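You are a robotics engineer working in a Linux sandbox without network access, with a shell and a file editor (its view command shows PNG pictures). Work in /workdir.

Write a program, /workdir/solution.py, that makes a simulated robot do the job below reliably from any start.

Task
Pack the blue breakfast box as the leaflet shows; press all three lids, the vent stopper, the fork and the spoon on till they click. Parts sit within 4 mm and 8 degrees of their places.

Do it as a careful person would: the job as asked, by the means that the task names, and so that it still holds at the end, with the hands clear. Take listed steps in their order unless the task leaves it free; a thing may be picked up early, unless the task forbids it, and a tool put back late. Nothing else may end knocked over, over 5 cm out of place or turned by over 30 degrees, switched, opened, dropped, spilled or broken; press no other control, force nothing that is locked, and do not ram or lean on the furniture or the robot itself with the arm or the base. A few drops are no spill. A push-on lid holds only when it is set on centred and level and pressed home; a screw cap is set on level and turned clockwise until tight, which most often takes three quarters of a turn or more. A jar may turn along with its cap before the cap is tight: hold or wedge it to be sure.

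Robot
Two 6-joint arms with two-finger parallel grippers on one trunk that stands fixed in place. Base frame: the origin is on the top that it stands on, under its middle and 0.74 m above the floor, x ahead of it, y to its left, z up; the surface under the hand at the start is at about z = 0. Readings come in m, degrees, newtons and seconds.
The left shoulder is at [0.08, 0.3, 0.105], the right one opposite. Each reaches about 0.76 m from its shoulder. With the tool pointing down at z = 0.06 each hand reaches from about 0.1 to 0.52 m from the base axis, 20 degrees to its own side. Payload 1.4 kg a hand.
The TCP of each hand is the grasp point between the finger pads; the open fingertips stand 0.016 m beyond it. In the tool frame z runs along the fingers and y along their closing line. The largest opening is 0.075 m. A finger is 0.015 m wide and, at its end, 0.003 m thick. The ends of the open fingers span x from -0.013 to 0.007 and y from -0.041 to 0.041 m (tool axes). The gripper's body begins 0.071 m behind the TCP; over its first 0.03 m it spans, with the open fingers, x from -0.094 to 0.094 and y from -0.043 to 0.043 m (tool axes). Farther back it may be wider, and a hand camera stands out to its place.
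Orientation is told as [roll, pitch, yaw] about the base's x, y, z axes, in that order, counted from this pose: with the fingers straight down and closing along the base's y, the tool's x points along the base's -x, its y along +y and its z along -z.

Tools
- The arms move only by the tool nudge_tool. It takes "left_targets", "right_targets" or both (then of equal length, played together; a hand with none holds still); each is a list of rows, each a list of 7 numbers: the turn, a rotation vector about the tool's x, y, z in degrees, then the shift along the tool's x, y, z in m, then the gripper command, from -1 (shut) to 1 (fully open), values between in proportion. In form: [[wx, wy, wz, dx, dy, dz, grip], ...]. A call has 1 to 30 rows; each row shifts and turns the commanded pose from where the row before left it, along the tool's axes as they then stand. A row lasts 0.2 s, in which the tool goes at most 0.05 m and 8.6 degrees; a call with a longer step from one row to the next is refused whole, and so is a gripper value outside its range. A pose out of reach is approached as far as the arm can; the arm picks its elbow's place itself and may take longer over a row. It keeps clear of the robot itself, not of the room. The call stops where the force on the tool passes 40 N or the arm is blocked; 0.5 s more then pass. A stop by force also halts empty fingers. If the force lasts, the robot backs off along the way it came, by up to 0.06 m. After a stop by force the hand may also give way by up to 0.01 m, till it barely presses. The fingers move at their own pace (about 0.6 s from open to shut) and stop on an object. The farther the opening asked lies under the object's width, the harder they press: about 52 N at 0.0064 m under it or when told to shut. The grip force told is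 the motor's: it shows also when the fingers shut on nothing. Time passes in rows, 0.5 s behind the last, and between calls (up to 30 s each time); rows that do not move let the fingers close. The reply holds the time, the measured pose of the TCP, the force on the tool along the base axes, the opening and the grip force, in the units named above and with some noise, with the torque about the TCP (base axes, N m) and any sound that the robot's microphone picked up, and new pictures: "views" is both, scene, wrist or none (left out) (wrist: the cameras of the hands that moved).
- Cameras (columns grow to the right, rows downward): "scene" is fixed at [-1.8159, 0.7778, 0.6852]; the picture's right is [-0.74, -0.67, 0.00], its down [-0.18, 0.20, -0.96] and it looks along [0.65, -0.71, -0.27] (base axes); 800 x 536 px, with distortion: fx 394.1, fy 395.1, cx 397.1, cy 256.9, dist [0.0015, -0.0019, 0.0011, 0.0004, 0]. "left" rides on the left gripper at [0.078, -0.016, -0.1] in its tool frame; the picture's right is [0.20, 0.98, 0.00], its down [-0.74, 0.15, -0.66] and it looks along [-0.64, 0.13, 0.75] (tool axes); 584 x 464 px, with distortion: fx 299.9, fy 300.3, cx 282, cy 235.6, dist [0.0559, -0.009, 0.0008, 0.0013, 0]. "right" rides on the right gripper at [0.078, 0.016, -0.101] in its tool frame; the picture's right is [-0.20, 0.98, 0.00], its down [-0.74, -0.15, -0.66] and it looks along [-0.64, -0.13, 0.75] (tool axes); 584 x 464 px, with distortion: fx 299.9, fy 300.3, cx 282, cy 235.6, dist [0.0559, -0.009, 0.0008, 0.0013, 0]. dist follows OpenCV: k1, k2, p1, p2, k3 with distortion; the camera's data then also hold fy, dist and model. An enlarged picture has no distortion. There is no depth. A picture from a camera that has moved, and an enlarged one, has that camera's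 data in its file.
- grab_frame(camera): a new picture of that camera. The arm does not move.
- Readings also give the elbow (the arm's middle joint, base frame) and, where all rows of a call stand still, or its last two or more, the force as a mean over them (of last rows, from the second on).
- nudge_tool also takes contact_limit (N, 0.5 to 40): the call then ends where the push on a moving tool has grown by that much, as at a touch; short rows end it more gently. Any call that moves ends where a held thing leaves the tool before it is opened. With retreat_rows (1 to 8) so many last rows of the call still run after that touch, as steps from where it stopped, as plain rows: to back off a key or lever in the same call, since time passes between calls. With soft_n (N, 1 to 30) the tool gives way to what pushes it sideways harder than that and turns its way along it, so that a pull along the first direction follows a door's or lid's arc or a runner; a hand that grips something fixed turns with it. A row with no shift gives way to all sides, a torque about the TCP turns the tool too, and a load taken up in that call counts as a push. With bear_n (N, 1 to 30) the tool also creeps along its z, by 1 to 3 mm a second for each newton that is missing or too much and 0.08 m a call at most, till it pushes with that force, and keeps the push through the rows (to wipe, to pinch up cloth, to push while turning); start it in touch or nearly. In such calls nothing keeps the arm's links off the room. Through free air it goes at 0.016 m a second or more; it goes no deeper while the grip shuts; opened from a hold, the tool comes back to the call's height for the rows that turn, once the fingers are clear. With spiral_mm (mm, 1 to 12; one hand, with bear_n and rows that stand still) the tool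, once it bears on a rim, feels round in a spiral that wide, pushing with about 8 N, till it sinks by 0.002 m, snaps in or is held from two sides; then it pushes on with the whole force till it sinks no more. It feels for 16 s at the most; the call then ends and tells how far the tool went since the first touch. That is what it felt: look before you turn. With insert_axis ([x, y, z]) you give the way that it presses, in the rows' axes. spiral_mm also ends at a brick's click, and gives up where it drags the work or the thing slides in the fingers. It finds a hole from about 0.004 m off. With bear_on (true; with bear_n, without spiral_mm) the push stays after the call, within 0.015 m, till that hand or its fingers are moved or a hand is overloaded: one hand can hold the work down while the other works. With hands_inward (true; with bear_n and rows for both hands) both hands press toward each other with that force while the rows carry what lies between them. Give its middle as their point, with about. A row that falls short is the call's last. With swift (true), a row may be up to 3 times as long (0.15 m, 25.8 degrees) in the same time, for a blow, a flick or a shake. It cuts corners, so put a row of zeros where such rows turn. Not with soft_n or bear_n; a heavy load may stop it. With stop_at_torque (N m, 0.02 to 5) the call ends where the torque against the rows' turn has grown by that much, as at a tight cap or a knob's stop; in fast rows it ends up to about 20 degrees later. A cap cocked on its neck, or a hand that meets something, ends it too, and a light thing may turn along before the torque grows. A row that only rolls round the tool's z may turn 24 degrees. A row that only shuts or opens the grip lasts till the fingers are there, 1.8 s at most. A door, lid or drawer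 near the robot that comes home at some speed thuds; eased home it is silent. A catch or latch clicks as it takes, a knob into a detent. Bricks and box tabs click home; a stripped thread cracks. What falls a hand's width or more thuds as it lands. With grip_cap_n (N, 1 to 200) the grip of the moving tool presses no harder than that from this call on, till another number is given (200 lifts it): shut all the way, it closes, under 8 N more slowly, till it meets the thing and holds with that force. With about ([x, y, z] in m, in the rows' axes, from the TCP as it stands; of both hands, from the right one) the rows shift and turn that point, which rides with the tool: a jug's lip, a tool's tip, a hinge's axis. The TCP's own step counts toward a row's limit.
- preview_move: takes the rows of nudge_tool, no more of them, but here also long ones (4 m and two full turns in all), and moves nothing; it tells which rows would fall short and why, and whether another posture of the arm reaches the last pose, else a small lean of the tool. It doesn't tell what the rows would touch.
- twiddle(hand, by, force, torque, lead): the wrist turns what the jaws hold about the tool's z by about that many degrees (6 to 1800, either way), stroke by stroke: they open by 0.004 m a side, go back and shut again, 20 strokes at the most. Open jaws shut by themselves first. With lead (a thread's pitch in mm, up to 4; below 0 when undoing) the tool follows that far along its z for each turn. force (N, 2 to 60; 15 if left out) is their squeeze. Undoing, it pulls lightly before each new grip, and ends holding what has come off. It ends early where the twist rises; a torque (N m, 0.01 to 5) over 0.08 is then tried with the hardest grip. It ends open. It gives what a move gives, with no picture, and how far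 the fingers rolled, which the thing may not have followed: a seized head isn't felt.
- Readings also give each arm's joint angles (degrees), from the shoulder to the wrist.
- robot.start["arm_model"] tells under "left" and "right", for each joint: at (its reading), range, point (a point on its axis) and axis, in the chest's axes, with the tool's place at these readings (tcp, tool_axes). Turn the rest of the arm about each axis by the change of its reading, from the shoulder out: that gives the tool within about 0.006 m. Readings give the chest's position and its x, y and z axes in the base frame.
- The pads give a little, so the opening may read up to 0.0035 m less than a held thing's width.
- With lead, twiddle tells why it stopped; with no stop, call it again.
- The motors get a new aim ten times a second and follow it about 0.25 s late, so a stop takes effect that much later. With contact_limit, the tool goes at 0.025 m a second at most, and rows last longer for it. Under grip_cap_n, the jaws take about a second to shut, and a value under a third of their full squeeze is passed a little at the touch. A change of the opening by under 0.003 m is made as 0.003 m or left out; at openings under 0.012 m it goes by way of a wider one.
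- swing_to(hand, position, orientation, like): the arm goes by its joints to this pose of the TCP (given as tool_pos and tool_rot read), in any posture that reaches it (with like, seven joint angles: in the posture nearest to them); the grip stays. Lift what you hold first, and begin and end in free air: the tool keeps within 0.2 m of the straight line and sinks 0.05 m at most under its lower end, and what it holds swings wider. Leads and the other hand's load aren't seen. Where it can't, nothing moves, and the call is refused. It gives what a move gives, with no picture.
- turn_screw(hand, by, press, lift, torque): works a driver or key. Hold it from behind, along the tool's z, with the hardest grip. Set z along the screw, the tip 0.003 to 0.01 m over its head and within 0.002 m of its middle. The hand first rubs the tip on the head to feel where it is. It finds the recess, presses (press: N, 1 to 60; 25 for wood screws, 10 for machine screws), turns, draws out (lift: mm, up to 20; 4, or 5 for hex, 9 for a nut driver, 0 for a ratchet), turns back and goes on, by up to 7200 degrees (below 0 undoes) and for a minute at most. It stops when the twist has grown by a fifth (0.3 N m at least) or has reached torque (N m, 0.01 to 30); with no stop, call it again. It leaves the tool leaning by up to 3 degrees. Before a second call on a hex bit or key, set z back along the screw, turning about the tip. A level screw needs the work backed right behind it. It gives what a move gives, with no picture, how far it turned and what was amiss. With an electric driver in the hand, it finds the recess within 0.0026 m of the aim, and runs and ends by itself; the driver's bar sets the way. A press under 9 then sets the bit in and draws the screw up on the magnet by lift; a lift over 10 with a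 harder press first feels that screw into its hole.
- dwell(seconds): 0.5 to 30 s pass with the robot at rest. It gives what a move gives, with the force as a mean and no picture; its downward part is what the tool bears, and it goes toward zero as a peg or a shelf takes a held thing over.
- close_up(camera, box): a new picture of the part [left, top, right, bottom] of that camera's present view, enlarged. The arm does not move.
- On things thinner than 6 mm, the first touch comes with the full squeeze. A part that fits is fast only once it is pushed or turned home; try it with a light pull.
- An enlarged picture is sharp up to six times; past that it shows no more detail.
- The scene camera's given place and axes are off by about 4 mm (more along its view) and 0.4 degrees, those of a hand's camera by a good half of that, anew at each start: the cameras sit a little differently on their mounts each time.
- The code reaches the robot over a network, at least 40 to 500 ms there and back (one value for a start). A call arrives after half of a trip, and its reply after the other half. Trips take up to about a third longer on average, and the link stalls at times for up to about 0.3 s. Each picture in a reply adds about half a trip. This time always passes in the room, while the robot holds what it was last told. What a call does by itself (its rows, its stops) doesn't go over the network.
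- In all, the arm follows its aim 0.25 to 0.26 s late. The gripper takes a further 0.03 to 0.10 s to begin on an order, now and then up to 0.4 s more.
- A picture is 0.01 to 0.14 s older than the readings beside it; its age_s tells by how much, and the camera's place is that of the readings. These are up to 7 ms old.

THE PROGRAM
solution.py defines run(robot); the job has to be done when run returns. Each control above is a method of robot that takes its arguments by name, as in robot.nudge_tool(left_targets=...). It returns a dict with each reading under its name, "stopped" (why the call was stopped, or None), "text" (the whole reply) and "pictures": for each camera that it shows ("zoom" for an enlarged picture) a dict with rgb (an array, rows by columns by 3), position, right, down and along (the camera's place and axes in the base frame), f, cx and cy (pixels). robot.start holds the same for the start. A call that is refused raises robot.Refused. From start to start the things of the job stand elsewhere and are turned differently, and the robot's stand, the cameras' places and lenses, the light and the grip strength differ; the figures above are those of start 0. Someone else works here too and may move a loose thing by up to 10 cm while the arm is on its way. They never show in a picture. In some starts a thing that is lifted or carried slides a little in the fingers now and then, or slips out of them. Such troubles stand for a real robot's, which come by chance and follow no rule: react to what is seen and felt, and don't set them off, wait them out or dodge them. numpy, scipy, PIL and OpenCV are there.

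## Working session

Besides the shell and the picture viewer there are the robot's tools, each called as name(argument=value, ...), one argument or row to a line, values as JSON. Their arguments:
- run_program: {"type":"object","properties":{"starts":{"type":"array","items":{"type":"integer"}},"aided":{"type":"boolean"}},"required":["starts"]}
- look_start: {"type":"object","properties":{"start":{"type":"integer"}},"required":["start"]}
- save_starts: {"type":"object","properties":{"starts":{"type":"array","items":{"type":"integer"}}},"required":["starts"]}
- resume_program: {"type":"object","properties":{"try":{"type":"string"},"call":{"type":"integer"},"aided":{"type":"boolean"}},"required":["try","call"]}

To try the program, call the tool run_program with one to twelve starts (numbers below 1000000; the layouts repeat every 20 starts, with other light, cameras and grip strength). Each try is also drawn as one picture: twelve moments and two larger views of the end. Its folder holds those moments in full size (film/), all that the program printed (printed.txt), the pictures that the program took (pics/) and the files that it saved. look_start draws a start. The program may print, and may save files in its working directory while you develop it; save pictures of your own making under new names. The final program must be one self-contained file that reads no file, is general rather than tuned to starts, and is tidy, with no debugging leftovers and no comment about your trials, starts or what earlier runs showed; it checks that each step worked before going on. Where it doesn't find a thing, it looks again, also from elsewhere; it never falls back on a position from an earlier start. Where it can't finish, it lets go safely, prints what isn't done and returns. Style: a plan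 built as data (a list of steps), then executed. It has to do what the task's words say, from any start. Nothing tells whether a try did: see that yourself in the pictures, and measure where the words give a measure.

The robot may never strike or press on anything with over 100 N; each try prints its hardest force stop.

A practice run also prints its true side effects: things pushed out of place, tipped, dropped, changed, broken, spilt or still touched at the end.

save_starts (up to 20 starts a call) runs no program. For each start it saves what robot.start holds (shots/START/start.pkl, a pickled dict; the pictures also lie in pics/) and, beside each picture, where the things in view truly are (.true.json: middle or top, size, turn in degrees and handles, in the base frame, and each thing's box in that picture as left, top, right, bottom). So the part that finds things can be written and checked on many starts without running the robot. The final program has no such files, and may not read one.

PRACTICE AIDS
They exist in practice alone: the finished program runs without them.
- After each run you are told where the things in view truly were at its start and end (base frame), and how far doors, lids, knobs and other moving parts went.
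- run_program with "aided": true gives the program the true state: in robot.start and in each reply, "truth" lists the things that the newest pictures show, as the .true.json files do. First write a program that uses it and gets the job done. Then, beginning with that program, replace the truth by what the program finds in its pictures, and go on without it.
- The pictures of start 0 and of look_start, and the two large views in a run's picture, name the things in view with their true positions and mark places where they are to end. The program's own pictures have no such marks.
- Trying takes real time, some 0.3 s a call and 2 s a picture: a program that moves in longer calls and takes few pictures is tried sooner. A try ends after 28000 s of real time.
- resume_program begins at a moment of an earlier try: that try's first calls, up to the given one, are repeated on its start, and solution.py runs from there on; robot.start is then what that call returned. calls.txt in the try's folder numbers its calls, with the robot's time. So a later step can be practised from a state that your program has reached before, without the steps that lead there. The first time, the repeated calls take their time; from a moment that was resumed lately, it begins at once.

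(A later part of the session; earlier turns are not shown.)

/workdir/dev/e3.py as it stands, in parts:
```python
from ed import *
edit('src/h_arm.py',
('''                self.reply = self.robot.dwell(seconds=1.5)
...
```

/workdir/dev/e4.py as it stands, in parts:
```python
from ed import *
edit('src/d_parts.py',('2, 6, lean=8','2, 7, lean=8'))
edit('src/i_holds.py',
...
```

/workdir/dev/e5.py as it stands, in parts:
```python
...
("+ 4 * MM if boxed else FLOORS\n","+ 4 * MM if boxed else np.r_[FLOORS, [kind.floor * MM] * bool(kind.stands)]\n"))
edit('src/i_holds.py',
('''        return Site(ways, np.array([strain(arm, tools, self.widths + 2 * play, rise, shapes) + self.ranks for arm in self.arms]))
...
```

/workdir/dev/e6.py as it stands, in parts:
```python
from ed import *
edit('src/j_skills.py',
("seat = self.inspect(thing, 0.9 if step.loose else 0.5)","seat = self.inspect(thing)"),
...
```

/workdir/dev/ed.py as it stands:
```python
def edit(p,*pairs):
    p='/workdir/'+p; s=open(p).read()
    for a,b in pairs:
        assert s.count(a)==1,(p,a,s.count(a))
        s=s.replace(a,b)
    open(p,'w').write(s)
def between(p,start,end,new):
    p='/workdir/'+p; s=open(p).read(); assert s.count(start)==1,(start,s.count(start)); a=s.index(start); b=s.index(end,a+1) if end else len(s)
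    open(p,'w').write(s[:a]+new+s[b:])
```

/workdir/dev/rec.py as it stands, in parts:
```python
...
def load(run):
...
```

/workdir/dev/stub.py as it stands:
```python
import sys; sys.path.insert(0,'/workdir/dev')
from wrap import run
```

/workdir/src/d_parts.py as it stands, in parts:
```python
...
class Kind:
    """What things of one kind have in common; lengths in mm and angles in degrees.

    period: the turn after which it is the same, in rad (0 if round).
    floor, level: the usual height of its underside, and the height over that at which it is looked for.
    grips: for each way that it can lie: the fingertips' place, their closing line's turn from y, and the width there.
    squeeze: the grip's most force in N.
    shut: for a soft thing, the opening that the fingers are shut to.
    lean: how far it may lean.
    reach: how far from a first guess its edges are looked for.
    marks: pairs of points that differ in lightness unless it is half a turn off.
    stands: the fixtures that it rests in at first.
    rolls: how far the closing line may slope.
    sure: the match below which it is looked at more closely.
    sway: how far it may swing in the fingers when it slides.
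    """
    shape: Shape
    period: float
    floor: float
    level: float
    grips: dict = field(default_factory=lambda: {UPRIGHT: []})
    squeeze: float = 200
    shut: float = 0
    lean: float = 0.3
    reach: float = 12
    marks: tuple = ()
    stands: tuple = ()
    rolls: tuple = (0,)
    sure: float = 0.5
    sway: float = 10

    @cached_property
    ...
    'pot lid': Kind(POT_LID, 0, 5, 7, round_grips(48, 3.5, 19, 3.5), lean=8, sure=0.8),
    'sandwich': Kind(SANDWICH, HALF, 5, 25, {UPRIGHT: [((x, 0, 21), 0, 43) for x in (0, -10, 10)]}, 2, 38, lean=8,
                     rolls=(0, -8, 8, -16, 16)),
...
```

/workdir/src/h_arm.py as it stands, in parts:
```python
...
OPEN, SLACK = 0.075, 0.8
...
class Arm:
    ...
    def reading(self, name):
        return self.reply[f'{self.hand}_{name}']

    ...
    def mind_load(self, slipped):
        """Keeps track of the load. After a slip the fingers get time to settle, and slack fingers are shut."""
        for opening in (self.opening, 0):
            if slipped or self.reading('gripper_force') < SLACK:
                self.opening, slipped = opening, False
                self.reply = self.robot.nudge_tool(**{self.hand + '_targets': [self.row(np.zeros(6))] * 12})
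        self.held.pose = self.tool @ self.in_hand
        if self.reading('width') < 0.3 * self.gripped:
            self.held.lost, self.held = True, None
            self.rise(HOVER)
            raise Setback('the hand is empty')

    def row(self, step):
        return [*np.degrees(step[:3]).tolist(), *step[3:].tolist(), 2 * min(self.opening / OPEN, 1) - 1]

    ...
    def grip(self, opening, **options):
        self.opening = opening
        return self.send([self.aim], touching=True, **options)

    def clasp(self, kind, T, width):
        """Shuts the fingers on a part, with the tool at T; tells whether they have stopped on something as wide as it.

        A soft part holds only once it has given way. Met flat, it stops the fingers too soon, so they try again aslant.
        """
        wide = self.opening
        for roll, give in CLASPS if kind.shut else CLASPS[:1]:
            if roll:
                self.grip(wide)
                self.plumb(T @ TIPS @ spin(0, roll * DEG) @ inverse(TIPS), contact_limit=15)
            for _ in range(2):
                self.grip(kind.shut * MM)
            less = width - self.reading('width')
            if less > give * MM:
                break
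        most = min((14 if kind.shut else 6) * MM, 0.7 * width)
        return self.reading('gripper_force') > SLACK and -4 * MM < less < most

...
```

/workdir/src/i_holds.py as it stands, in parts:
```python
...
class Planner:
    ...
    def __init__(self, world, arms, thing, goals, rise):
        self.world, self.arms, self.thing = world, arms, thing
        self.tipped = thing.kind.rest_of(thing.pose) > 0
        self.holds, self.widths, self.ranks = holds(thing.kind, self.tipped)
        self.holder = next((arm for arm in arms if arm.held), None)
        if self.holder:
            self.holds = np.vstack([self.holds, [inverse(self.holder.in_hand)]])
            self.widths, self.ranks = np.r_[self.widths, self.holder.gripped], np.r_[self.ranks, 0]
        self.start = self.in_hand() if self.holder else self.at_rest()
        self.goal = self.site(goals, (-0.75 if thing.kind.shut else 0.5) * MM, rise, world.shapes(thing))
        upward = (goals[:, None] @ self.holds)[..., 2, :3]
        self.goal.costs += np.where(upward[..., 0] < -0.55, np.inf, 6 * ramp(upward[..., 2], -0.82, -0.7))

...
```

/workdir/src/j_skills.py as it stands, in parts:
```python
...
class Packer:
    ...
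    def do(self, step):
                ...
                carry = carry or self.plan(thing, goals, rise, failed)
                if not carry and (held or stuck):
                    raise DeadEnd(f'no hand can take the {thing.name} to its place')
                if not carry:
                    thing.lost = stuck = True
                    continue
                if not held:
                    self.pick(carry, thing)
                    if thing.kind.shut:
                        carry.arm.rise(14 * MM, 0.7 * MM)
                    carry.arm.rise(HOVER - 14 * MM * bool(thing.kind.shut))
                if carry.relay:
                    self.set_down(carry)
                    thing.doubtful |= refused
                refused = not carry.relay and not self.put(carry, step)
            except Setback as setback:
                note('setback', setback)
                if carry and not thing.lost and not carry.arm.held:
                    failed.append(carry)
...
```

resume_program(
  try="083_start222",
  call=283,
)

```text
start 222: the program ran to its end; ended at 2816 s after 1150 calls; force stops 0; side effects: lunch sandwich1 is still touched; picture: runs/130_start222/film.png
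truly, at the start (base frame, m): blue breakfast box middle [0.327, -0.044, 0.028], turned -98.0 degrees; long divider middle [0.404, 0.128, 0.033], turned -90.0 degrees; short divider middle [0.259, 0.13, 0.033], turned 0.0 degrees; green dip pot middle [0.151, 0.164, 0.018], turned 115.0 degrees; red dip pot middle [0.234, 0.295, 0.028], turned -90.0 degrees; toasted sandwich middle [0.34, 0.293, 0.026], turned 19.0 degrees; toasted sandwich middle [0.181, 0.005, 0.016], turned -160.0 degrees; green pot lid middle [0.314, 0.21, 0.015], turned -90.0 degrees; red pot lid middle [0.332, 0.384, 0.015], turned -77.0 degrees; box lid middle [0.381, -0.314, 0.026], turned -94.0 degrees; orange fork middle [0.212, -0.285, 0.023], turned -94.0 degrees; orange spoon middle [0.272, -0.289, 0.023], turned -94.0 degrees; grey packing board middle [0.344, 0.235, 0.013], turned -90.0 degrees; black packing board middle [0.319, -0.339, 0.009], turned -94.0 degrees; leaflet middle [0.6, -0.051, 0.133], turned -90.0 degrees; napkin middle [0.326, -0.62, 0.024], its own corners [[0.333, -0.635, 0.001], [0.389, -0.701, 0.005], [0.402, -0.629, 0.031], [0.207, -0.533, 0.003]], 23% lying open
truly, at the end (base frame, m): blue breakfast box middle [0.327, -0.044, 0.028], turned -98.0 degrees; long divider middle [0.323, -0.066, 0.027], turned -98.0 degrees; short divider middle [0.319, -0.101, 0.027], turned -98.0 degrees; toasted sandwich middle [0.306, 0.314, 0.02], turned 28.0 degrees; toasted sandwich middle [0.181, 0.005, 0.016], turned -160.0 degrees; green pot lid middle [0.348, -0.106, 0.037], turned 69.0 degrees; red pot lid middle [0.289, -0.096, 0.037], turned 170.0 degrees; box lid middle [0.381, -0.314, 0.026], turned -94.0 degrees; orange vent stopper middle [0.155, -0.386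, 0.009], turned 113.0 degrees; orange fork middle [0.212, -0.285, 0.023], turned -94.0 degrees; orange spoon middle [0.272, -0.289, 0.023], turned -94.0 degrees; grey packing board middle [0.344, 0.235, 0.013], turned -90.0 degrees; napkin middle [0.326, -0.62, 0.024], its own corners [[0.333, -0.635, 0.001], [0.389, -0.701, 0.005], [0.402, -0.629, 0.031], [0.207, -0.533, 0.003]], 23% lying open; black packing board middle [0.319, -0.339, 0.009], turned -94.0 degrees; leaflet middle [0.6, -0.051, 0.133], turned -90.0 degrees
33 (0, 0.7) 36.6/2.8 36.6/2.8 39.2/0.3 36.6/2.7 36.3/0.0 DROP | 54 (0, None) 38.1/2.2 38.1/2.3 38.1/1.5 38.1/1.2 24.8/0.0 DROP | 71 (0, 0.7) 36.6/2.7 36.6/1.8 34.4/0.0 DROP | 75 (0, 0.7) 37.7/2.3 37.7/3.2 37.7/1.9 37.7/2.4 37.4/0.1 DROP | 76 (0, None) 39.6/2.8 17.4/0.1 DROP | 78 (0, None) 37.4/2.4 37.7/2.8 37.4/1.9 37.4/1.8 27.4/0.1 DROP | 87 (0, 0.7) 36.6/2.3 36.6/2.8 36.6/2.1 36.6/1.9 36.3/0.0 DROP | 98 (0, None) 36.6/2.7 36.6/2.2 19.2/0.0 DROP | 110 (0, None) 38.9/1.2 35.2/3.8 35.2/4.0 35.2/4.0 35.2/4.1  | 112 (0, None) 36.3/2.5 36.3/2.3 36.3/2.4 36.3/2.0 26.3/0.0 DROP | END 113 (0, 0.7) 0.0/0.0

 (0, None) n 57 clasps, hiccups, drops [58.  6.  5.] wmin [34.  35.2 35.2]
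 (0, 0.7) n 56 clasps, hiccups, drops [60.  2.  4.] wmin [35.2 35.5 35.9]
```

```bash
cd /workdir; grep -n "shut\b" src/*.py | grep -v '"""' ; ./py - <<'EOF'
from ed import *
edit('src/d_parts.py',
("    shut: for a soft thing, the opening that the fingers are shut to.\n","    soft: whether it gives way to the fingers.\n"),
("    shut: float = 0\n","    soft: bool = False\n"),
("for x in (0, -10, 10)]}, 2, 38, lean=8,","for x in (0, -10, 10)]}, 2, True, lean=8,"))
edit('src/h_arm.py',
('''        """Keeps track of the load. After a slip the fingers get time to settle, and slack fingers are shut."""
        for opening in (self.opening, 0):
            if slipped or self.reading('gripper_force') < SLACK:
                self.opening, slipped = opening, False
                self.reply = self.robot.nudge_tool(**{self.hand + '_targets': [self.row(np.zeros(6))] * 12})
''','''        """Keeps track of the load. After a slip, or if they are slack, the fingers get time to shut."""
        for wait in (slipped, False):
            if wait or self.reading('gripper_force') < SLACK:
                self.reply = self.robot.nudge_tool(**{self.hand + '_targets': [self.row(np.zeros(6))] * 12})
'''),
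("CLASPS if kind.shut else","CLASPS if kind.soft else"),
("self.grip(kind.shut * MM)","self.grip(0)"),
("(14 if kind.shut else 6)","(14 if kind.soft else 6)"))
edit('src/i_holds.py',("if thing.kind.shut else","if thing.kind.soft else"))
edit('src/j_skills.py',("if thing.kind.shut:","if thing.kind.soft:"),("14 * MM * bool(thing.kind.shut))","14 * MM * thing.kind.soft)"))
EOF
grep -n "\.shut" src/*.py; cp dev/stub.py solution.py
```

```text
src/d_parts.py:86:    shut: for a soft thing, the opening that the fingers are shut to.
src/d_parts.py:101:    shut: float = 0
src/h_arm.py:143:        for roll, give in CLASPS if kind.shut else CLASPS[:1]:
src/h_arm.py:148:                self.grip(kind.shut * MM)
src/h_arm.py:152:        most = min((14 if kind.shut else 6) * MM, 0.7 * width)
src/i_holds.py:112:        self.goal = self.site(goals, (-0.75 if thing.kind.shut else 0.5) * MM, rise, world.shapes(thing))
src/j_skills.py:443:                    if thing.kind.shut:
src/j_skills.py:445:                    carry.arm.rise(HOVER - 14 * MM * bool(thing.kind.shut))
```

run_program(
  starts=[129,217,229,221,141,249,250,222,224,154,214,134],
)

```text
start 129: the program ran to its end; ended at 1181 s after 571 calls; force stops 0; side effects: none; picture: runs/131_start129/film.png
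truly, at the start (base frame, m): blue breakfast box middle [0.334, -0.075, 0.028], turned -84.0 degrees; long divider middle [0.404, 0.128, 0.033], turned -90.0 degrees; short divider middle [0.259, 0.13, 0.033], turned 0.0 degrees; green dip pot middle [0.31, 0.072, 0.024], turned 130.0 degrees; red dip pot middle [0.234, 0.295, 0.028], turned -90.0 degrees; toasted sandwich middle [0.139, 0.161, 0.016], turned 44.0 degrees; toasted sandwich middle [0.342, 0.306, 0.026], turned -93.0 degrees; green pot lid middle [0.314, 0.21, 0.015], turned -90.0 degrees; red pot lid middle [0.416, 0.279, 0.015], turned -73.0 degrees; box lid middle [0.404, -0.325, 0.026], turned -90.0 degrees; orange fork middle [0.234, -0.309, 0.023], turned -90.0 degrees; orange spoon middle [0.294, -0.308, 0.023], turned -90.0 degrees; grey packing board middle [0.344, 0.235, 0.013], turned -90.0 degrees; black packing board middle [0.344, -0.355, 0.009], turned -90.0 degrees; leaflet middle [0.612, -0.042, 0.133], turned -88.0 degrees; napkin middle [0.326, -0.62, 0.024], its own corners [[0.333, -0.635, 0.001], [0.389, -0.701, 0.005], [0.402, -0.629, 0.031], [0.207, -0.533, 0.003]], 23% lying open
truly, at the end (base frame, m): blue breakfast box middle [0.333, -0.075, 0.028], turned -83.0 degrees; long divider middle [0.336, -0.097, 0.027], turned -83.0 degrees; toasted sandwich middle [0.301, -0.043, 0.02], turned -83.0 degrees; red pot lid middle [0.309, -0.136, 0.037], turned -35.0 degrees; box lid middle [0.333, -0.075, 0.064], turned -83.0 degrees; orange vent stopper middle [0.342, -0.148, 0.063], turned -28.0 degrees; orange fork middle [0.29, -0.08, 0.068], turned -83.0 degrees; orange spoon middle [0.376, -0.069, 0.068], turned -83.0 degrees; napkin middle [0.326, -0.62, 0.024],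 its own corners [[0.333, -0.635, 0.001], [0.389, -0.701, 0.005], [0.402, -0.629, 0.031], [0.207, -0.533, 0.003]], 23% lying open; black packing board middle [0.344, -0.355, 0.009], turned -90.0 degrees; grey packing board middle [0.344, 0.235, 0.013], turned -90.0 degrees

start 217: the program ran to its end; ended at 1060 s after 583 calls; force stops 0; side effects: none; picture: runs/131_start217/film.png
truly, at the start (base frame, m): blue breakfast box middle [0.295, -0.049, 0.028], turned -93.0 degrees; long divider middle [0.354, 0.128, 0.033], turned -90.0 degrees; short divider middle [0.209, 0.13, 0.033], turned 0.0 degrees; green dip pot middle [0.125, 0.207, 0.023], turned -12.0 degrees; red dip pot middle [0.184, 0.295, 0.028], turned -90.0 degrees; toasted sandwich middle [0.297, 0.404, 0.023], turned 118.0 degrees; toasted sandwich middle [0.09, 0.127, 0.016], turned -3.0 degrees; red pot lid middle [0.186, 0.369, 0.015], turned 75.0 degrees; box lid middle [0.343, -0.299, 0.026], turned -92.0 degrees; orange fork middle [0.173, -0.277, 0.023], turned -92.0 degrees; orange spoon middle [0.233, -0.279, 0.023], turned -92.0 degrees; black packing board middle [0.282, -0.327, 0.009], turned -92.0 degrees; grey packing board middle [0.294, 0.235, 0.013], turned -90.0 degrees; leaflet middle [0.551, -0.073, 0.133], turned -89.0 degrees; napkin middle [0.276, -0.62, 0.024], its own corners [[0.283, -0.635, 0.001], [0.339, -0.701, 0.005], [0.352, -0.629, 0.031], [0.157, -0.533, 0.003]], 23% lying open; black parts board middle [0.334, 0.25, -0.271], turned -90.0 degrees
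truly, at the end (base frame, m): blue breakfast box middle [0.296, -0.052, 0.028], turned -94.0 degrees; long divider middle [0.294, -0.073, 0.027], turned -94.0 degrees; toasted sandwich middle [0.272, -0.013, 0.02], turned -93.0 degrees; box lid middle [0.296, -0.052, 0.064], turned -93.0 degrees; orange vent stopper middle [0.292, -0.126, 0.063], turned -39.0 degrees; orange fork middle [0.253, -0.049, 0.068], turned -94.0 degrees; orange spoon middle [0.339, -0.054, 0.068], turned -93.0 degrees; napkin middle [0.276, -0.62, 0.024], its own corners [[0.283, -0.635, 0.001], [0.339, -0.701, 0.005], [0.352, -0.629, 0.031], [0.157, -0.533, 0.003]], 23% lying open; black packing board middle [0.282, -0.327, 0.009], turned -92.0 degrees; grey packing board middle [0.294, 0.235, 0.013], turned -90.0 degrees

start 229: the program ran to its end; ended at 1031 s after 543 calls; force stops 0; side effects: none; picture: runs/131_start229/film.png
truly, at the start (base frame, m): blue breakfast box middle [0.334, -0.075, 0.028], turned -84.0 degrees; long divider middle [0.404, 0.128, 0.033], turned -90.0 degrees; short divider middle [0.259, 0.13, 0.033], turned 0.0 degrees; green dip pot middle [0.309, 0.071, 0.024], turned 132.0 degrees; red dip pot middle [0.234, 0.295, 0.028], turned -90.0 degrees; toasted sandwich middle [0.139, 0.161, 0.016], turned 44.0 degrees; toasted sandwich middle [0.342, 0.306, 0.026], turned -93.0 degrees; green pot lid middle [0.314, 0.21, 0.015], turned -90.0 degrees; red pot lid middle [0.416, 0.279, 0.015], turned -73.0 degrees; box lid middle [0.404, -0.325, 0.026], turned -90.0 degrees; orange fork middle [0.234, -0.309, 0.023], turned -90.0 degrees; orange spoon middle [0.294, -0.308, 0.023], turned -90.0 degrees; grey packing board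 middle [0.344, 0.235, 0.013], turned -90.0 degrees; black packing board middle [0.344, -0.355, 0.009], turned -90.0 degrees; leaflet middle [0.612, -0.042, 0.133], turned -88.0 degrees; napkin middle [0.326, -0.62, 0.024], its own corners [[0.333, -0.635, 0.001], [0.389, -0.701, 0.005], [0.402, -0.629, 0.031], [0.207, -0.533, 0.003]], 23% lying open
truly, at the end (base frame, m): blue breakfast box middle [0.336, -0.077, 0.028], turned -83.0 degrees; long divider middle [0.339, -0.099, 0.027], turned -83.0 degrees; toasted sandwich middle [0.305, -0.044, 0.02], turned -83.0 degrees; red pot lid middle [0.312, -0.138, 0.037], turned 97.0 degrees; box lid middle [0.336, -0.077, 0.064], turned -83.0 degrees; orange vent stopper middle [0.345, -0.15, 0.063], turned -31.0 degrees; orange fork middle [0.293, -0.081, 0.068], turned -83.0 degrees; orange spoon middle [0.379, -0.071, 0.068], turned -83.0 degrees; napkin middle [0.326, -0.62, 0.024], its own corners [[0.333, -0.635, 0.001], [0.389, -0.701, 0.005], [0.402, -0.629, 0.031], [0.207, -0.533, 0.003]], 23% lying open; black packing board middle [0.344, -0.355, 0.009], turned -90.0 degrees; grey packing board middle [0.344, 0.235, 0.013], turned -90.0 degrees

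start 221: the program ran to its end; ended at 1105 s after 601 calls; force stops 0; side effects: none; picture: runs/131_start221/film.png
truly, at the start (base frame, m): blue breakfast box middle [0.326, 0.015, 0.028], turned -97.0 degrees; long divider middle [0.404, 0.228, 0.033], turned -90.0 degrees; short divider middle [0.259, 0.23, 0.033], turned 0.0 degrees; green dip pot middle [0.24, 0.146, 0.021], turned -1.0 degrees; red dip pot middle [0.234, 0.395, 0.028], turned -90.0 degrees; toasted sandwich middle [0.159, 0.455, 0.016], turned -91.0 degrees; toasted sandwich middle [0.519, 0.322, 0.021], turned -109.0 degrees; green pot lid middle [0.314, 0.31, 0.015], turned -90.0 degrees; red pot lid middle [0.144, 0.194, 0.005], turned 165.0 degrees; box lid middle [0.404, -0.225, 0.026], turned -90.0 degrees; orange fork middle [0.234, -0.209, 0.023], turned -90.0 degrees; orange spoon middle [0.294, -0.208, 0.023], turned -90.0 degrees; grey packing board middle [0.344, 0.335, 0.013], turned -90.0 degrees; black packing board middle [0.344, -0.255, 0.009], turned -90.0 degrees; napkin middle [0.326, -0.52, 0.024], its own corners [[0.333, -0.535, 0.001], [0.389, -0.601, 0.005], [0.402, -0.529, 0.031], [0.207, -0.433, 0.003]], 23% lying open; leaflet middle [0.596, 0.04, 0.133], turned -90.0 degrees
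truly, at the end (base frame, m): blue breakfast box middle [0.325, 0.013, 0.028], turned -97.0 degrees; long divider middle [0.322, -0.008, 0.027], turned -97.0 degrees; toasted sandwich middle [0.301, 0.054, 0.02], turned 83.0 degrees; green pot lid middle [0.347, -0.047, 0.037], turned -83.0 degrees; box lid middle [0.325, 0.013, 0.064], turned -97.0 degrees; orange vent stopper middle [0.316, -0.06, 0.063], turned 9.0 degrees; orange fork middle [0.282, 0.019, 0.068], turned -97.0 degrees; orange spoon middle [0.368, 0.009, 0.068], turned -97.0 degrees; napkin middle [0.326, -0.52, 0.024], its own corners [[0.333, -0.535, 0.001], [0.389, -0.601, 0.005], [0.402, -0.529, 0.031], [0.207, -0.433, 0.003]], 23% lying open; grey packing board middle [0.344, 0.335, 0.013], turned -90.0 degrees; black packing board middle [0.344, -0.255, 0.009], turned -90.0 degrees

start 141: the program ran to its end; ended at 1136 s after 563 calls; force stops 0; side effects: none; picture: runs/131_start141/film.png
truly, at the start (base frame, m): blue breakfast box middle [0.326, 0.015, 0.028], turned -97.0 degrees; long divider middle [0.404, 0.228, 0.033], turned -90.0 degrees; short divider middle [0.259, 0.23, 0.033], turned 0.0 degrees; green dip pot middle [0.24, 0.146, 0.021], turned -1.0 degrees; toasted sandwich middle [0.519, 0.322, 0.021], turned -109.0 degrees; green pot lid middle [0.314, 0.31, 0.015], turned -90.0 degrees; box lid middle [0.404, -0.225, 0.026], turned -90.0 degrees; orange spoon middle [0.294, -0.208, 0.023], turned -90.0 degrees; grey packing board middle [0.344, 0.335, 0.013], turned -90.0 degrees; black packing board middle [0.344, -0.255, 0.009], turned -90.0 degrees; napkin middle [0.326, -0.52, 0.024], its own corners [[0.333, -0.535, 0.001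], [0.389, -0.601, 0.005], [0.402, -0.529, 0.031], [0.207, -0.433, 0.003]], 23% lying open; leaflet middle [0.596, 0.04, 0.133], turned -90.0 degrees
truly, at the end (base frame, m): blue breakfast box middle [0.325, 0.015, 0.028], turned -97.0 degrees; long divider middle [0.322, -0.007, 0.027], turned -97.0 degrees; toasted sandwich middle [0.356, 0.05, 0.02], turned 83.0 degrees; green pot lid middle [0.346, -0.047, 0.037], turned -84.0 degrees; box lid middle [0.325, 0.015, 0.064], turned -97.0 degrees; orange vent stopper middle [0.316, -0.059, 0.063], turned 106.0 degrees; orange fork middle [0.282, 0.02, 0.068], turned -96.0 degrees; orange spoon middle [0.368, 0.01, 0.068], turned -97.0 degrees; napkin middle [0.326, -0.52, 0.024], its own corners [[0.333, -0.535, 0.001], [0.389, -0.601, 0.005], [0.402, -0.529, 0.031], [0.207, -0.433, 0.003]], 23% lying open; grey packing board middle [0.344, 0.335, 0.013], turned -90.0 degrees; black packing board middle [0.344, -0.255, 0.009], turned -90.0 degrees

start 249: the program ran to its end; ended at 1048 s after 531 calls; force stops 0; side effects: none; picture: runs/131_start249/film.png
truly, at the start (base frame, m): blue breakfast box middle [0.334, -0.075, 0.028], turned -84.0 degrees; long divider middle [0.404, 0.128, 0.033], turned -90.0 degrees; short divider middle [0.259, 0.13, 0.033], turned 0.0 degrees; green dip pot middle [0.31, 0.072, 0.024], turned 130.0 degrees; red dip pot middle [0.234, 0.295, 0.028], turned -90.0 degrees; toasted sandwich middle [0.139, 0.161, 0.016], turned 44.0 degrees; toasted sandwich middle [0.342, 0.306, 0.026], turned -93.0 degrees; green pot lid middle [0.314, 0.21, 0.015], turned -90.0 degrees; red pot lid middle [0.416, 0.279, 0.015], turned -73.0 degrees;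 box lid middle [0.404, -0.325, 0.026], turned -90.0 degrees; orange vent stopper middle [0.244, -0.443, 0.019], turned -112.0 degrees; orange fork middle [0.234, -0.309, 0.023], turned -90.0 degrees; orange spoon middle [0.294, -0.308, 0.023], turned -90.0 degrees; grey packing board middle [0.344, 0.235, 0.013], turned -90.0 degrees; black packing board middle [0.344, -0.355, 0.009], turned -90.0 degrees; leaflet middle [0.612, -0.042, 0.133], turned -88.0 degrees
truly, at the end (base frame, m): blue breakfast box middle [0.335, -0.078, 0.028], turned -84.0 degrees; long divider middle [0.337, -0.099, 0.027], turned -84.0 degrees; toasted sandwich middle [0.304, -0.045, 0.02], turned -84.0 degrees; red pot lid middle [0.311, -0.139, 0.037], turned -55.0 degrees; box lid middle [0.335, -0.078, 0.064], turned -84.0 degrees; orange vent stopper middle [0.342, -0.152, 0.063], turned -122.0 degrees; orange fork middle [0.292, -0.082, 0.068], turned -85.0 degrees; orange spoon middle [0.378, -0.073, 0.068], turned -84.0 degrees; napkin middle [0.326, -0.62, 0.024], its own corners [[0.333, -0.635, 0.001], [0.389, -0.701, 0.005], [0.402, -0.629, 0.031], [0.207, -0.533, 0.003]], 23% lying open; black packing board middle [0.344, -0.355, 0.009], turned -90.0 degrees; grey packing board middle [0.344, 0.235, 0.013], turned -90.0 degrees

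start 250: the program ran to its end; ended at 1016 s after 542 calls; force stops 0; side effects: none; picture: runs/131_start250/film.png
truly, at the start (base frame, m): blue breakfast box middle [0.333, -0.009, 0.028], turned -91.0 degrees; long divider middle [0.404, 0.178, 0.033], turned -90.0 degrees; short divider middle [0.259, 0.18, 0.033], turned 0.0 degrees; green dip pot middle [0.175, 0.222, 0.023], turned -60.0 degrees; red dip pot middle [0.234, 0.345, 0.028], turned -90.0 degrees; toasted sandwich middle [0.48, 0.363, 0.026], turned -103.0 degrees; toasted sandwich middle [0.34, 0.355, 0.026], turned -24.0 degrees; green pot lid middle [0.314, 0.26, 0.015], turned -90.0 degrees; red pot lid middle [0.196, 0.132, 0.011], turned 121.0 degrees; box lid middle [0.392, -0.255, 0.026], turned -94.0 degrees; orange fork middle [0.224, -0.228, 0.023], turned -94.0 degrees; orange spoon middle [0.284, -0.232, 0.023], turned -94.0 degrees; grey packing board middle [0.344, 0.285, 0.013], turned -90.0 degrees; black packing board middle [0.331, -0.281, 0.009], turned -94.0 degrees; napkin middle [0.326, -0.57, 0.024], its own corners [[0.333, -0.585, 0.001], [0.389, -0.651, 0.005], [0.402, -0.579, 0.031], [0.207, -0.483, 0.003]], 23% lying open; leaflet middle [0.602, 0.003, 0.133], turned -89.0 degrees
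truly, at the end (base frame, m): blue breakfast box middle [0.332, -0.009, 0.028], turned -91.0 degrees; long divider middle [0.331, -0.031, 0.027], turned -91.0 degrees; toasted sandwich middle [0.36, 0.028, 0.02], turned 89.0 degrees; toasted sandwich middle [0.306, 0.03, 0.02], turned -91.0 degrees; box lid middle [0.332, -0.009, 0.064], turned -92.0 degrees; orange vent stopper middle [0.33, -0.083, 0.063], turned -94.0 degrees; orange fork middle [0.289, -0.007, 0.068], turned -91.0 degrees; orange spoon middle [0.375, -0.009, 0.068], turned -91.0 degrees; napkin middle [0.326, -0.57, 0.024], its own corners [[0.333, -0.585, 0.001], [0.389, -0.651, 0.005], [0.402, -0.579, 0.031], [0.207, -0.483, 0.003]], 23% lying open; black packing board middle [0.331, -0.281, 0.009], turned -94.0 degrees; grey packing board middle [0.344, 0.285, 0.013], turned -90.0 degrees

start 222: the program ran to its end; ended at 765 s after 404 calls; force stops 0; side effects: none; picture: runs/131_start222/film.png
truly, at the start (base frame, m): blue breakfast box middle [0.327, -0.044, 0.028], turned -98.0 degrees; long divider middle [0.404, 0.128, 0.033], turned -90.0 degrees; short divider middle [0.259, 0.13, 0.033], turned 0.0 degrees; green dip pot middle [0.151, 0.164, 0.018], turned 115.0 degrees; red dip pot middle [0.234, 0.295, 0.028], turned -90.0 degrees; toasted sandwich middle [0.34, 0.293, 0.026], turned 19.0 degrees; toasted sandwich middle [0.181, 0.005, 0.016], turned -160.0 degrees; green pot lid middle [0.314, 0.21, 0.015], turned -90.0 degrees; red pot lid middle [0.332, 0.384, 0.015], turned -77.0 degrees; box lid middle [0.381, -0.314, 0.026], turned -94.0 degrees; orange fork middle [0.212, -0.285, 0.023], turned -94.0 degrees; orange spoon middle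 [0.272, -0.289, 0.023], turned -94.0 degrees; grey packing board middle [0.344, 0.235, 0.013], turned -90.0 degrees; black packing board middle [0.319, -0.339, 0.009], turned -94.0 degrees; leaflet middle [0.6, -0.051, 0.133], turned -90.0 degrees; napkin middle [0.326, -0.62, 0.024], its own corners [[0.333, -0.635, 0.001], [0.389, -0.701, 0.005], [0.402, -0.629, 0.031], [0.207, -0.533, 0.003]], 23% lying open
truly, at the end (base frame, m): blue breakfast box middle [0.332, -0.047, 0.028], turned -100.0 degrees; long divider middle [0.328, -0.068, 0.027], turned -100.0 degrees; short divider middle [0.322, -0.103, 0.027], turned -100.0 degrees; red dip pot middle [0.291, -0.1, 0.022], turned -177.0 degrees; toasted sandwich middle [0.305, -0.004, 0.02], turned -101.0 degrees; toasted sandwich middle [0.366, -0.014, 0.02], turned -100.0 degrees; green pot lid middle [0.351, -0.109, 0.037], turned 34.0 degrees; red pot lid middle [0.291, -0.1, 0.037], turned 170.0 degrees; box lid middle [0.381, -0.314, 0.026], turned -94.0 degrees; orange vent stopper middle [0.155, -0.386, 0.009], turned 113.0 degrees; orange fork middle [0.212, -0.285, 0.023], turned -94.0 degrees; orange spoon middle [0.272, -0.289, 0.023], turned -94.0 degrees; napkin middle [0.326, -0.62, 0.024], its own corners [[0.333, -0.635, 0.001], [0.389, -0.701, 0.005], [0.402, -0.629, 0.031], [0.207, -0.533, 0.003]], 23% lying open; black packing board middle [0.319, -0.339, 0.009], turned -94.0 degrees; grey packing board middle [0.344, 0.235, 0.013], turned -90.0 degrees
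Stopped, as there is no room to shift the first sandwich. Not done: first sandwich, box lid, stopper, fork, spoon

start 224: the program ran to its end; ended at 940 s after 702 calls; force stops 0; side effects: none; picture: runs/131_start224/film.png
truly, at the start (base frame, m): blue breakfast box middle [0.322, 0.031, 0.028], turned -73.0 degrees; long divider middle [0.404, 0.228, 0.033], turned -90.0 degrees; red dip pot middle [0.234, 0.395, 0.028], turned -90.0 degrees; toasted sandwich middle [0.451, 0.381, 0.026], turned -62.0 degrees; toasted sandwich middle [0.306, 0.483, 0.026], turned -41.0 degrees; green pot lid middle [0.314, 0.31, 0.015], turned -90.0 degrees; red pot lid middle [0.019, 0.147, 0.005], turned 150.0 degrees; box lid middle [0.404, -0.225, 0.026], turned -90.0 degrees; orange vent stopper middle [0.446, -0.073, 0.009], turned -44.0 degrees; orange fork middle [0.234, -0.209, 0.023], turned -90.0 degrees; orange spoon middle [0.294, -0.208, 0.023], turned -90.0 degrees; grey packing board middle [0.344, 0.335, 0.013], turned -90.0 degrees; black packing board middle [0.344, -0.255, 0.009], turned -90.0 degrees; napkin middle [0.326, -0.52, 0.024], its own corners [[0.333, -0.535, 0.001], [0.389, -0.601, 0.005], [0.402, -0.529, 0.031], [0.207, -0.433, 0.003]], 23% lying open; leaflet middle [0.617, 0.02, 0.133], turned -91.0 degrees; blue cooling board middle [0.384, -0.27, -0.264], turned -90.0 degrees
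truly, at the end (base frame, m): blue breakfast box middle [0.322, 0.032, 0.028], turned -72.0 degrees; long divider middle [0.329, 0.011, 0.027], turned -72.0 degrees; toasted sandwich middle [0.337, 0.076, 0.02], turned 108.0 degrees; toasted sandwich middle [0.286, 0.059, 0.02], turned -72.0 degrees; green pot lid middle [0.368, -0.014, 0.037], turned -136.0 degrees; box lid middle [0.322, 0.032, 0.064], turned -73.0 degrees; orange vent stopper middle [0.344, -0.039, 0.063], turned -176.0 degrees; orange fork middle [0.281, 0.019, 0.068], turned -72.0 degrees; orange spoon middle [0.363, 0.045, 0.068], turned -73.0 degrees; napkin middle [0.326, -0.52, 0.024], its own corners [[0.333, -0.535, 0.001], [0.389, -0.601, 0.005], [0.402, -0.529, 0.031], [0.207, -0.433, 0.003]], 23% lying open; grey packing board middle [0.344, 0.335, 0.013], turned -90.0 degrees; black packing board middle [0.344, -0.255, 0.009], turned -90.0 degrees

start 154: the program ran to its end; ended at 992 s after 574 calls; force stops 0; side effects: none; picture: runs/131_start154/film.png
truly, at the start (base frame, m): blue breakfast box middle [0.245, -0.002, 0.028], turned -102.0 degrees; long divider middle [0.354, 0.178, 0.033], turned -90.0 degrees; short divider middle [0.209, 0.18, 0.033], turned 0.0 degrees; green dip pot middle [0.16, 0.422, 0.028], turned 93.0 degrees; red dip pot middle [0.184, 0.345, 0.028], turned -90.0 degrees; toasted sandwich middle [0.45, 0.311, 0.024], turned 117.0 degrees; toasted sandwich middle [0.376, 0.444, 0.024], turned -37.0 degrees; green pot lid middle [0.264, 0.26, 0.015], turned -90.0 degrees; red pot lid middle [0.078, 0.155, 0.005], turned 89.0 degrees; box lid middle [0.403, -0.346, 0.026], turned 12.0 degrees; orange vent stopper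 middle [0.131, -0.173, 0.019], turned 64.0 degrees; orange fork middle [0.171, -0.258, 0.023], turned -88.0 degrees; orange spoon middle [0.231, -0.256, 0.023], turned -88.0 degrees; grey packing board middle [0.294, 0.285, 0.013], turned -90.0 degrees; black packing board middle [0.282, -0.301, 0.009], turned -88.0 degrees; napkin middle [0.276, -0.57, 0.024], its own corners [[0.283, -0.585, 0.001], [0.339, -0.651, 0.005], [0.352, -0.579, 0.031], [0.157, -0.483, 0.003]], 23% lying open
truly, at the end (base frame, m): blue breakfast box middle [0.245, -0.002, 0.028], turned -103.0 degrees; long divider middle [0.24, -0.023, 0.027], turned -103.0 degrees; toasted sandwich middle [0.227, 0.041, 0.02], turned 78.0 degrees; toasted sandwich middle [0.28, 0.03, 0.02], turned -102.0 degrees; box lid middle [0.245, -0.002, 0.064], turned -103.0 degrees; orange vent stopper middle [0.228, -0.074, 0.063], turned 154.0 degrees; orange fork middle [0.203, 0.008, 0.068], turned -102.0 degrees; orange spoon middle [0.287, -0.01, 0.068], turned -102.0 degrees; napkin middle [0.276, -0.57, 0.024], its own corners [[0.283, -0.585, 0.001], [0.339, -0.651, 0.005], [0.352, -0.579, 0.031], [0.157, -0.483, 0.003]], 23% lying open; black packing board middle [0.282, -0.301, 0.009], turned -88.0 degrees; grey packing board middle [0.294, 0.285, 0.013], turned -90.0 degrees

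start 214: the program ran to its end; ended at 1101 s after 638 calls; force stops 0; side effects: none; picture: runs/131_start214/film.png
truly, at the start (base frame, m): blue breakfast box middle [0.245, -0.002, 0.028], turned -102.0 degrees; long divider middle [0.354, 0.178, 0.033], turned -90.0 degrees; short divider middle [0.209, 0.18, 0.033], turned 0.0 degrees; green dip pot middle [0.16, 0.422, 0.028], turned 93.0 degrees; red dip pot middle [0.184, 0.345, 0.028], turned -90.0 degrees; toasted sandwich middle [0.45, 0.311, 0.024], turned 117.0 degrees; toasted sandwich middle [0.376, 0.444, 0.024], turned -37.0 degrees; green pot lid middle [0.264, 0.26, 0.015], turned -90.0 degrees; red pot lid middle [0.078, 0.155, 0.005], turned 89.0 degrees; box lid middle [0.403, -0.346, 0.026], turned 12.0 degrees; orange vent stopper middle [0.131, -0.173, 0.019], turned 64.0 degrees; orange fork middle [0.171, -0.258, 0.023], turned -88.0 degrees; orange spoon middle [0.231, -0.256, 0.023], turned -88.0 degrees; grey packing board middle [0.294, 0.285, 0.013], turned -90.0 degrees; black packing board middle [0.282, -0.301, 0.009], turned -88.0 degrees; napkin middle [0.276, -0.57, 0.024], its own corners [[0.283, -0.585, 0.001], [0.339, -0.651, 0.005], [0.352, -0.579, 0.031], [0.157, -0.483, 0.003]], 23% lying open
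truly, at the end (base frame, m): blue breakfast box middle [0.243, -0.003, 0.028], turned -102.0 degrees; long divider middle [0.239, -0.025, 0.027], turned -102.0 degrees; toasted sandwich middle [0.277, 0.028, 0.02], turned 78.0 degrees; toasted sandwich middle [0.225, 0.04, 0.02], turned -102.0 degrees; box lid middle [0.243, -0.003, 0.064], turned -102.0 degrees; orange vent stopper middle [0.228, -0.075, 0.063], turned 110.0 degrees; orange fork middle [0.201, 0.006, 0.068], turned -102.0 degrees; orange spoon middle [0.285, -0.011, 0.068], turned -102.0 degrees; napkin middle [0.276, -0.57, 0.024], its own corners [[0.283, -0.585, 0.001], [0.339, -0.651, 0.005], [0.352, -0.579, 0.031], [0.157, -0.483, 0.003]], 23% lying open; black packing board middle [0.282, -0.301, 0.009], turned -88.0 degrees; grey packing board middle [0.294, 0.285, 0.013], turned -90.0 degrees

start 134: the program ran to its end; ended at 1329 s after 571 calls; force stops 0; side effects: none; picture: runs/131_start134/film.png
truly, at the start (base frame, m): blue breakfast box middle [0.245, -0.002, 0.028], turned -102.0 degrees; long divider middle [0.354, 0.178, 0.033], turned -90.0 degrees; short divider middle [0.209, 0.18, 0.033], turned 0.0 degrees; green dip pot middle [0.16, 0.422, 0.028], turned 93.0 degrees; red dip pot middle [0.184, 0.345, 0.028], turned -90.0 degrees; toasted sandwich middle [0.45, 0.311, 0.024], turned 117.0 degrees; toasted sandwich middle [0.376, 0.444, 0.024], turned -37.0 degrees; green pot lid middle [0.264, 0.26, 0.015], turned -90.0 degrees; red pot lid middle [0.078, 0.155, 0.005], turned 89.0 degrees; box lid middle [0.403, -0.346, 0.026], turned 12.0 degrees; orange vent stopper middle [0.131, -0.173, 0.019], turned 64.0 degrees; orange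 fork middle [0.171, -0.258, 0.023], turned -88.0 degrees; orange spoon middle [0.231, -0.256, 0.023], turned -88.0 degrees; grey packing board middle [0.294, 0.285, 0.013], turned -90.0 degrees; black packing board middle [0.282, -0.301, 0.009], turned -88.0 degrees; napkin middle [0.276, -0.57, 0.024], its own corners [[0.283, -0.585, 0.001], [0.339, -0.651, 0.005], [0.352, -0.579, 0.031], [0.157, -0.483, 0.003]], 23% lying open
truly, at the end (base frame, m): blue breakfast box middle [0.242, -0.001, 0.028], turned -103.0 degrees; long divider middle [0.236, -0.023, 0.027], turned -103.0 degrees; toasted sandwich middle [0.277, 0.03, 0.02], turned 77.0 degrees; toasted sandwich middle [0.224, 0.042, 0.02], turned -103.0 degrees; box lid middle [0.242, -0.001, 0.064], turned -103.0 degrees; orange vent stopper middle [0.225, -0.073, 0.063], turned 141.0 degrees; orange fork middle [0.2, 0.009, 0.068], turned -103.0 degrees; orange spoon middle [0.284, -0.01, 0.068], turned -103.0 degrees; napkin middle [0.276, -0.57, 0.024], its own corners [[0.283, -0.585, 0.001], [0.339, -0.651, 0.005], [0.352, -0.579, 0.031], [0.157, -0.483, 0.003]], 23% lying open; black packing board middle [0.282, -0.301, 0.009], turned -88.0 degrees; grey packing board middle [0.294, 0.285, 0.013], turned -90.0 degrees
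```

```bash
cd /workdir; ls; wc -l src/*.py; ./sm runs/131_* | cut -c1-260
```

```text
__pycache__
dev
lg
mont.py
nl
pics
py
runs
shots
sm
solution.py
src
src_bak_020
src_bak_040
src_bak_079
src_bak_101
start0
tab.py
v
   110 src/a_geom.py
   117 src/b_chain.py
   120 src/c_shape.py
   177 src/d_parts.py
    33 src/d_tint.py
   160 src/e_view.py
    84 src/f_calib.py
   298 src/g_world.py
   287 src/h_arm.py
   210 src/i_holds.py
   469 src/j_skills.py
    69 src/k_plan.py
  2134 total
== 131_start129 
#113 red pot (left, 3.2, relay, 0, 0);#205 red pot lid (left, 3.6, relay, 0, 0);#284 green pot lid (left, 3.9, relay, 0, 0);
   
== 131_start134 
#191 red pot lid (left, 5.3, relay, 10, 10);#331 second sandwich (left, 6.1, relay, 28, 30);#394 box lid (right, 6.3, relay, 10, 10);
   
== 131_start141 
#143 green pot (left, 13.6, relay, 15, 0);#164 green pot (left, 10.9, relay, 45, 45);#198 the hand is empty;#202 found [439.6 281.8 10 ] 0.000207;#353 second sandwich (left, 8.9, relay, 17, 21);
   
== 131_start154 
#192 red pot lid (left, 5, relay, 10, 10);#290 first sandwich (left, 5.6, relay, 26, 30);#379 box lid (right, 6.3, relay, 10, 10);
   
== 131_start214 
#203 red pot lid (left, 4.9, relay, 10, 10);#355 the hand is empty;#361 found [239.4 33.4 4.1] 0.000883;#385 second sandwich (left, 5.9, relay, 26, 30);#444 box lid (right, 8.2, relay, 10, 10);#472 the hand is empty;#476 found [510.5 -559.5 0 ] 0.000845;
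   
== 131_start217 
#155 green pot (right, 7.4, relay, 19, 30);#164 the fingers did not get round the green pot;#167 green pot (left, 7.4, relay, 10, 10);#240 the fingers did not get round the red pot lid;
   
== 131_start221 
#145 green pot (left, 13.6, relay, 15, 0);#167 green pot (left, 10.9, relay, 45, 45);#229 the red pot lid is not where it was;#235 found [100.2 115 0 ] 0.00213;
   
== 131_start222 Stopped, as there is no room to shift the first sandwich. Not done: first sandwich, box lid, stopper, fork, spoon
#228 green pot lid (left, 4, relay, 0, 0);#309 the hand is empty;#313 found [339.5 289.1 10 ] 0.00112;
   
== 131_start224 
#287 the fingers did not get round the red pot lid;#380 red pot lid (right, 7.5, relay, 20, 20);
   
== 131_start229 
#109 red pot (left, 3.1, relay, 0, 0);#189 red pot lid (left, 3.7, relay, 0, 0);#252 green pot lid (left, 3.8, relay, 0, 0);
   
== 131_start249 
#110 red pot (left, 3.1, relay, 0, 0);#130 the red pot is not where it was;#140 found [206 -36.6 -0 ] 0.000113;
   
== 131_start250 
#141 green pot (left, 4.4, relay, 6, 20);#294 the hand is empty;#298 found [352.6 348.9 10 ] 0.00027;
   
```

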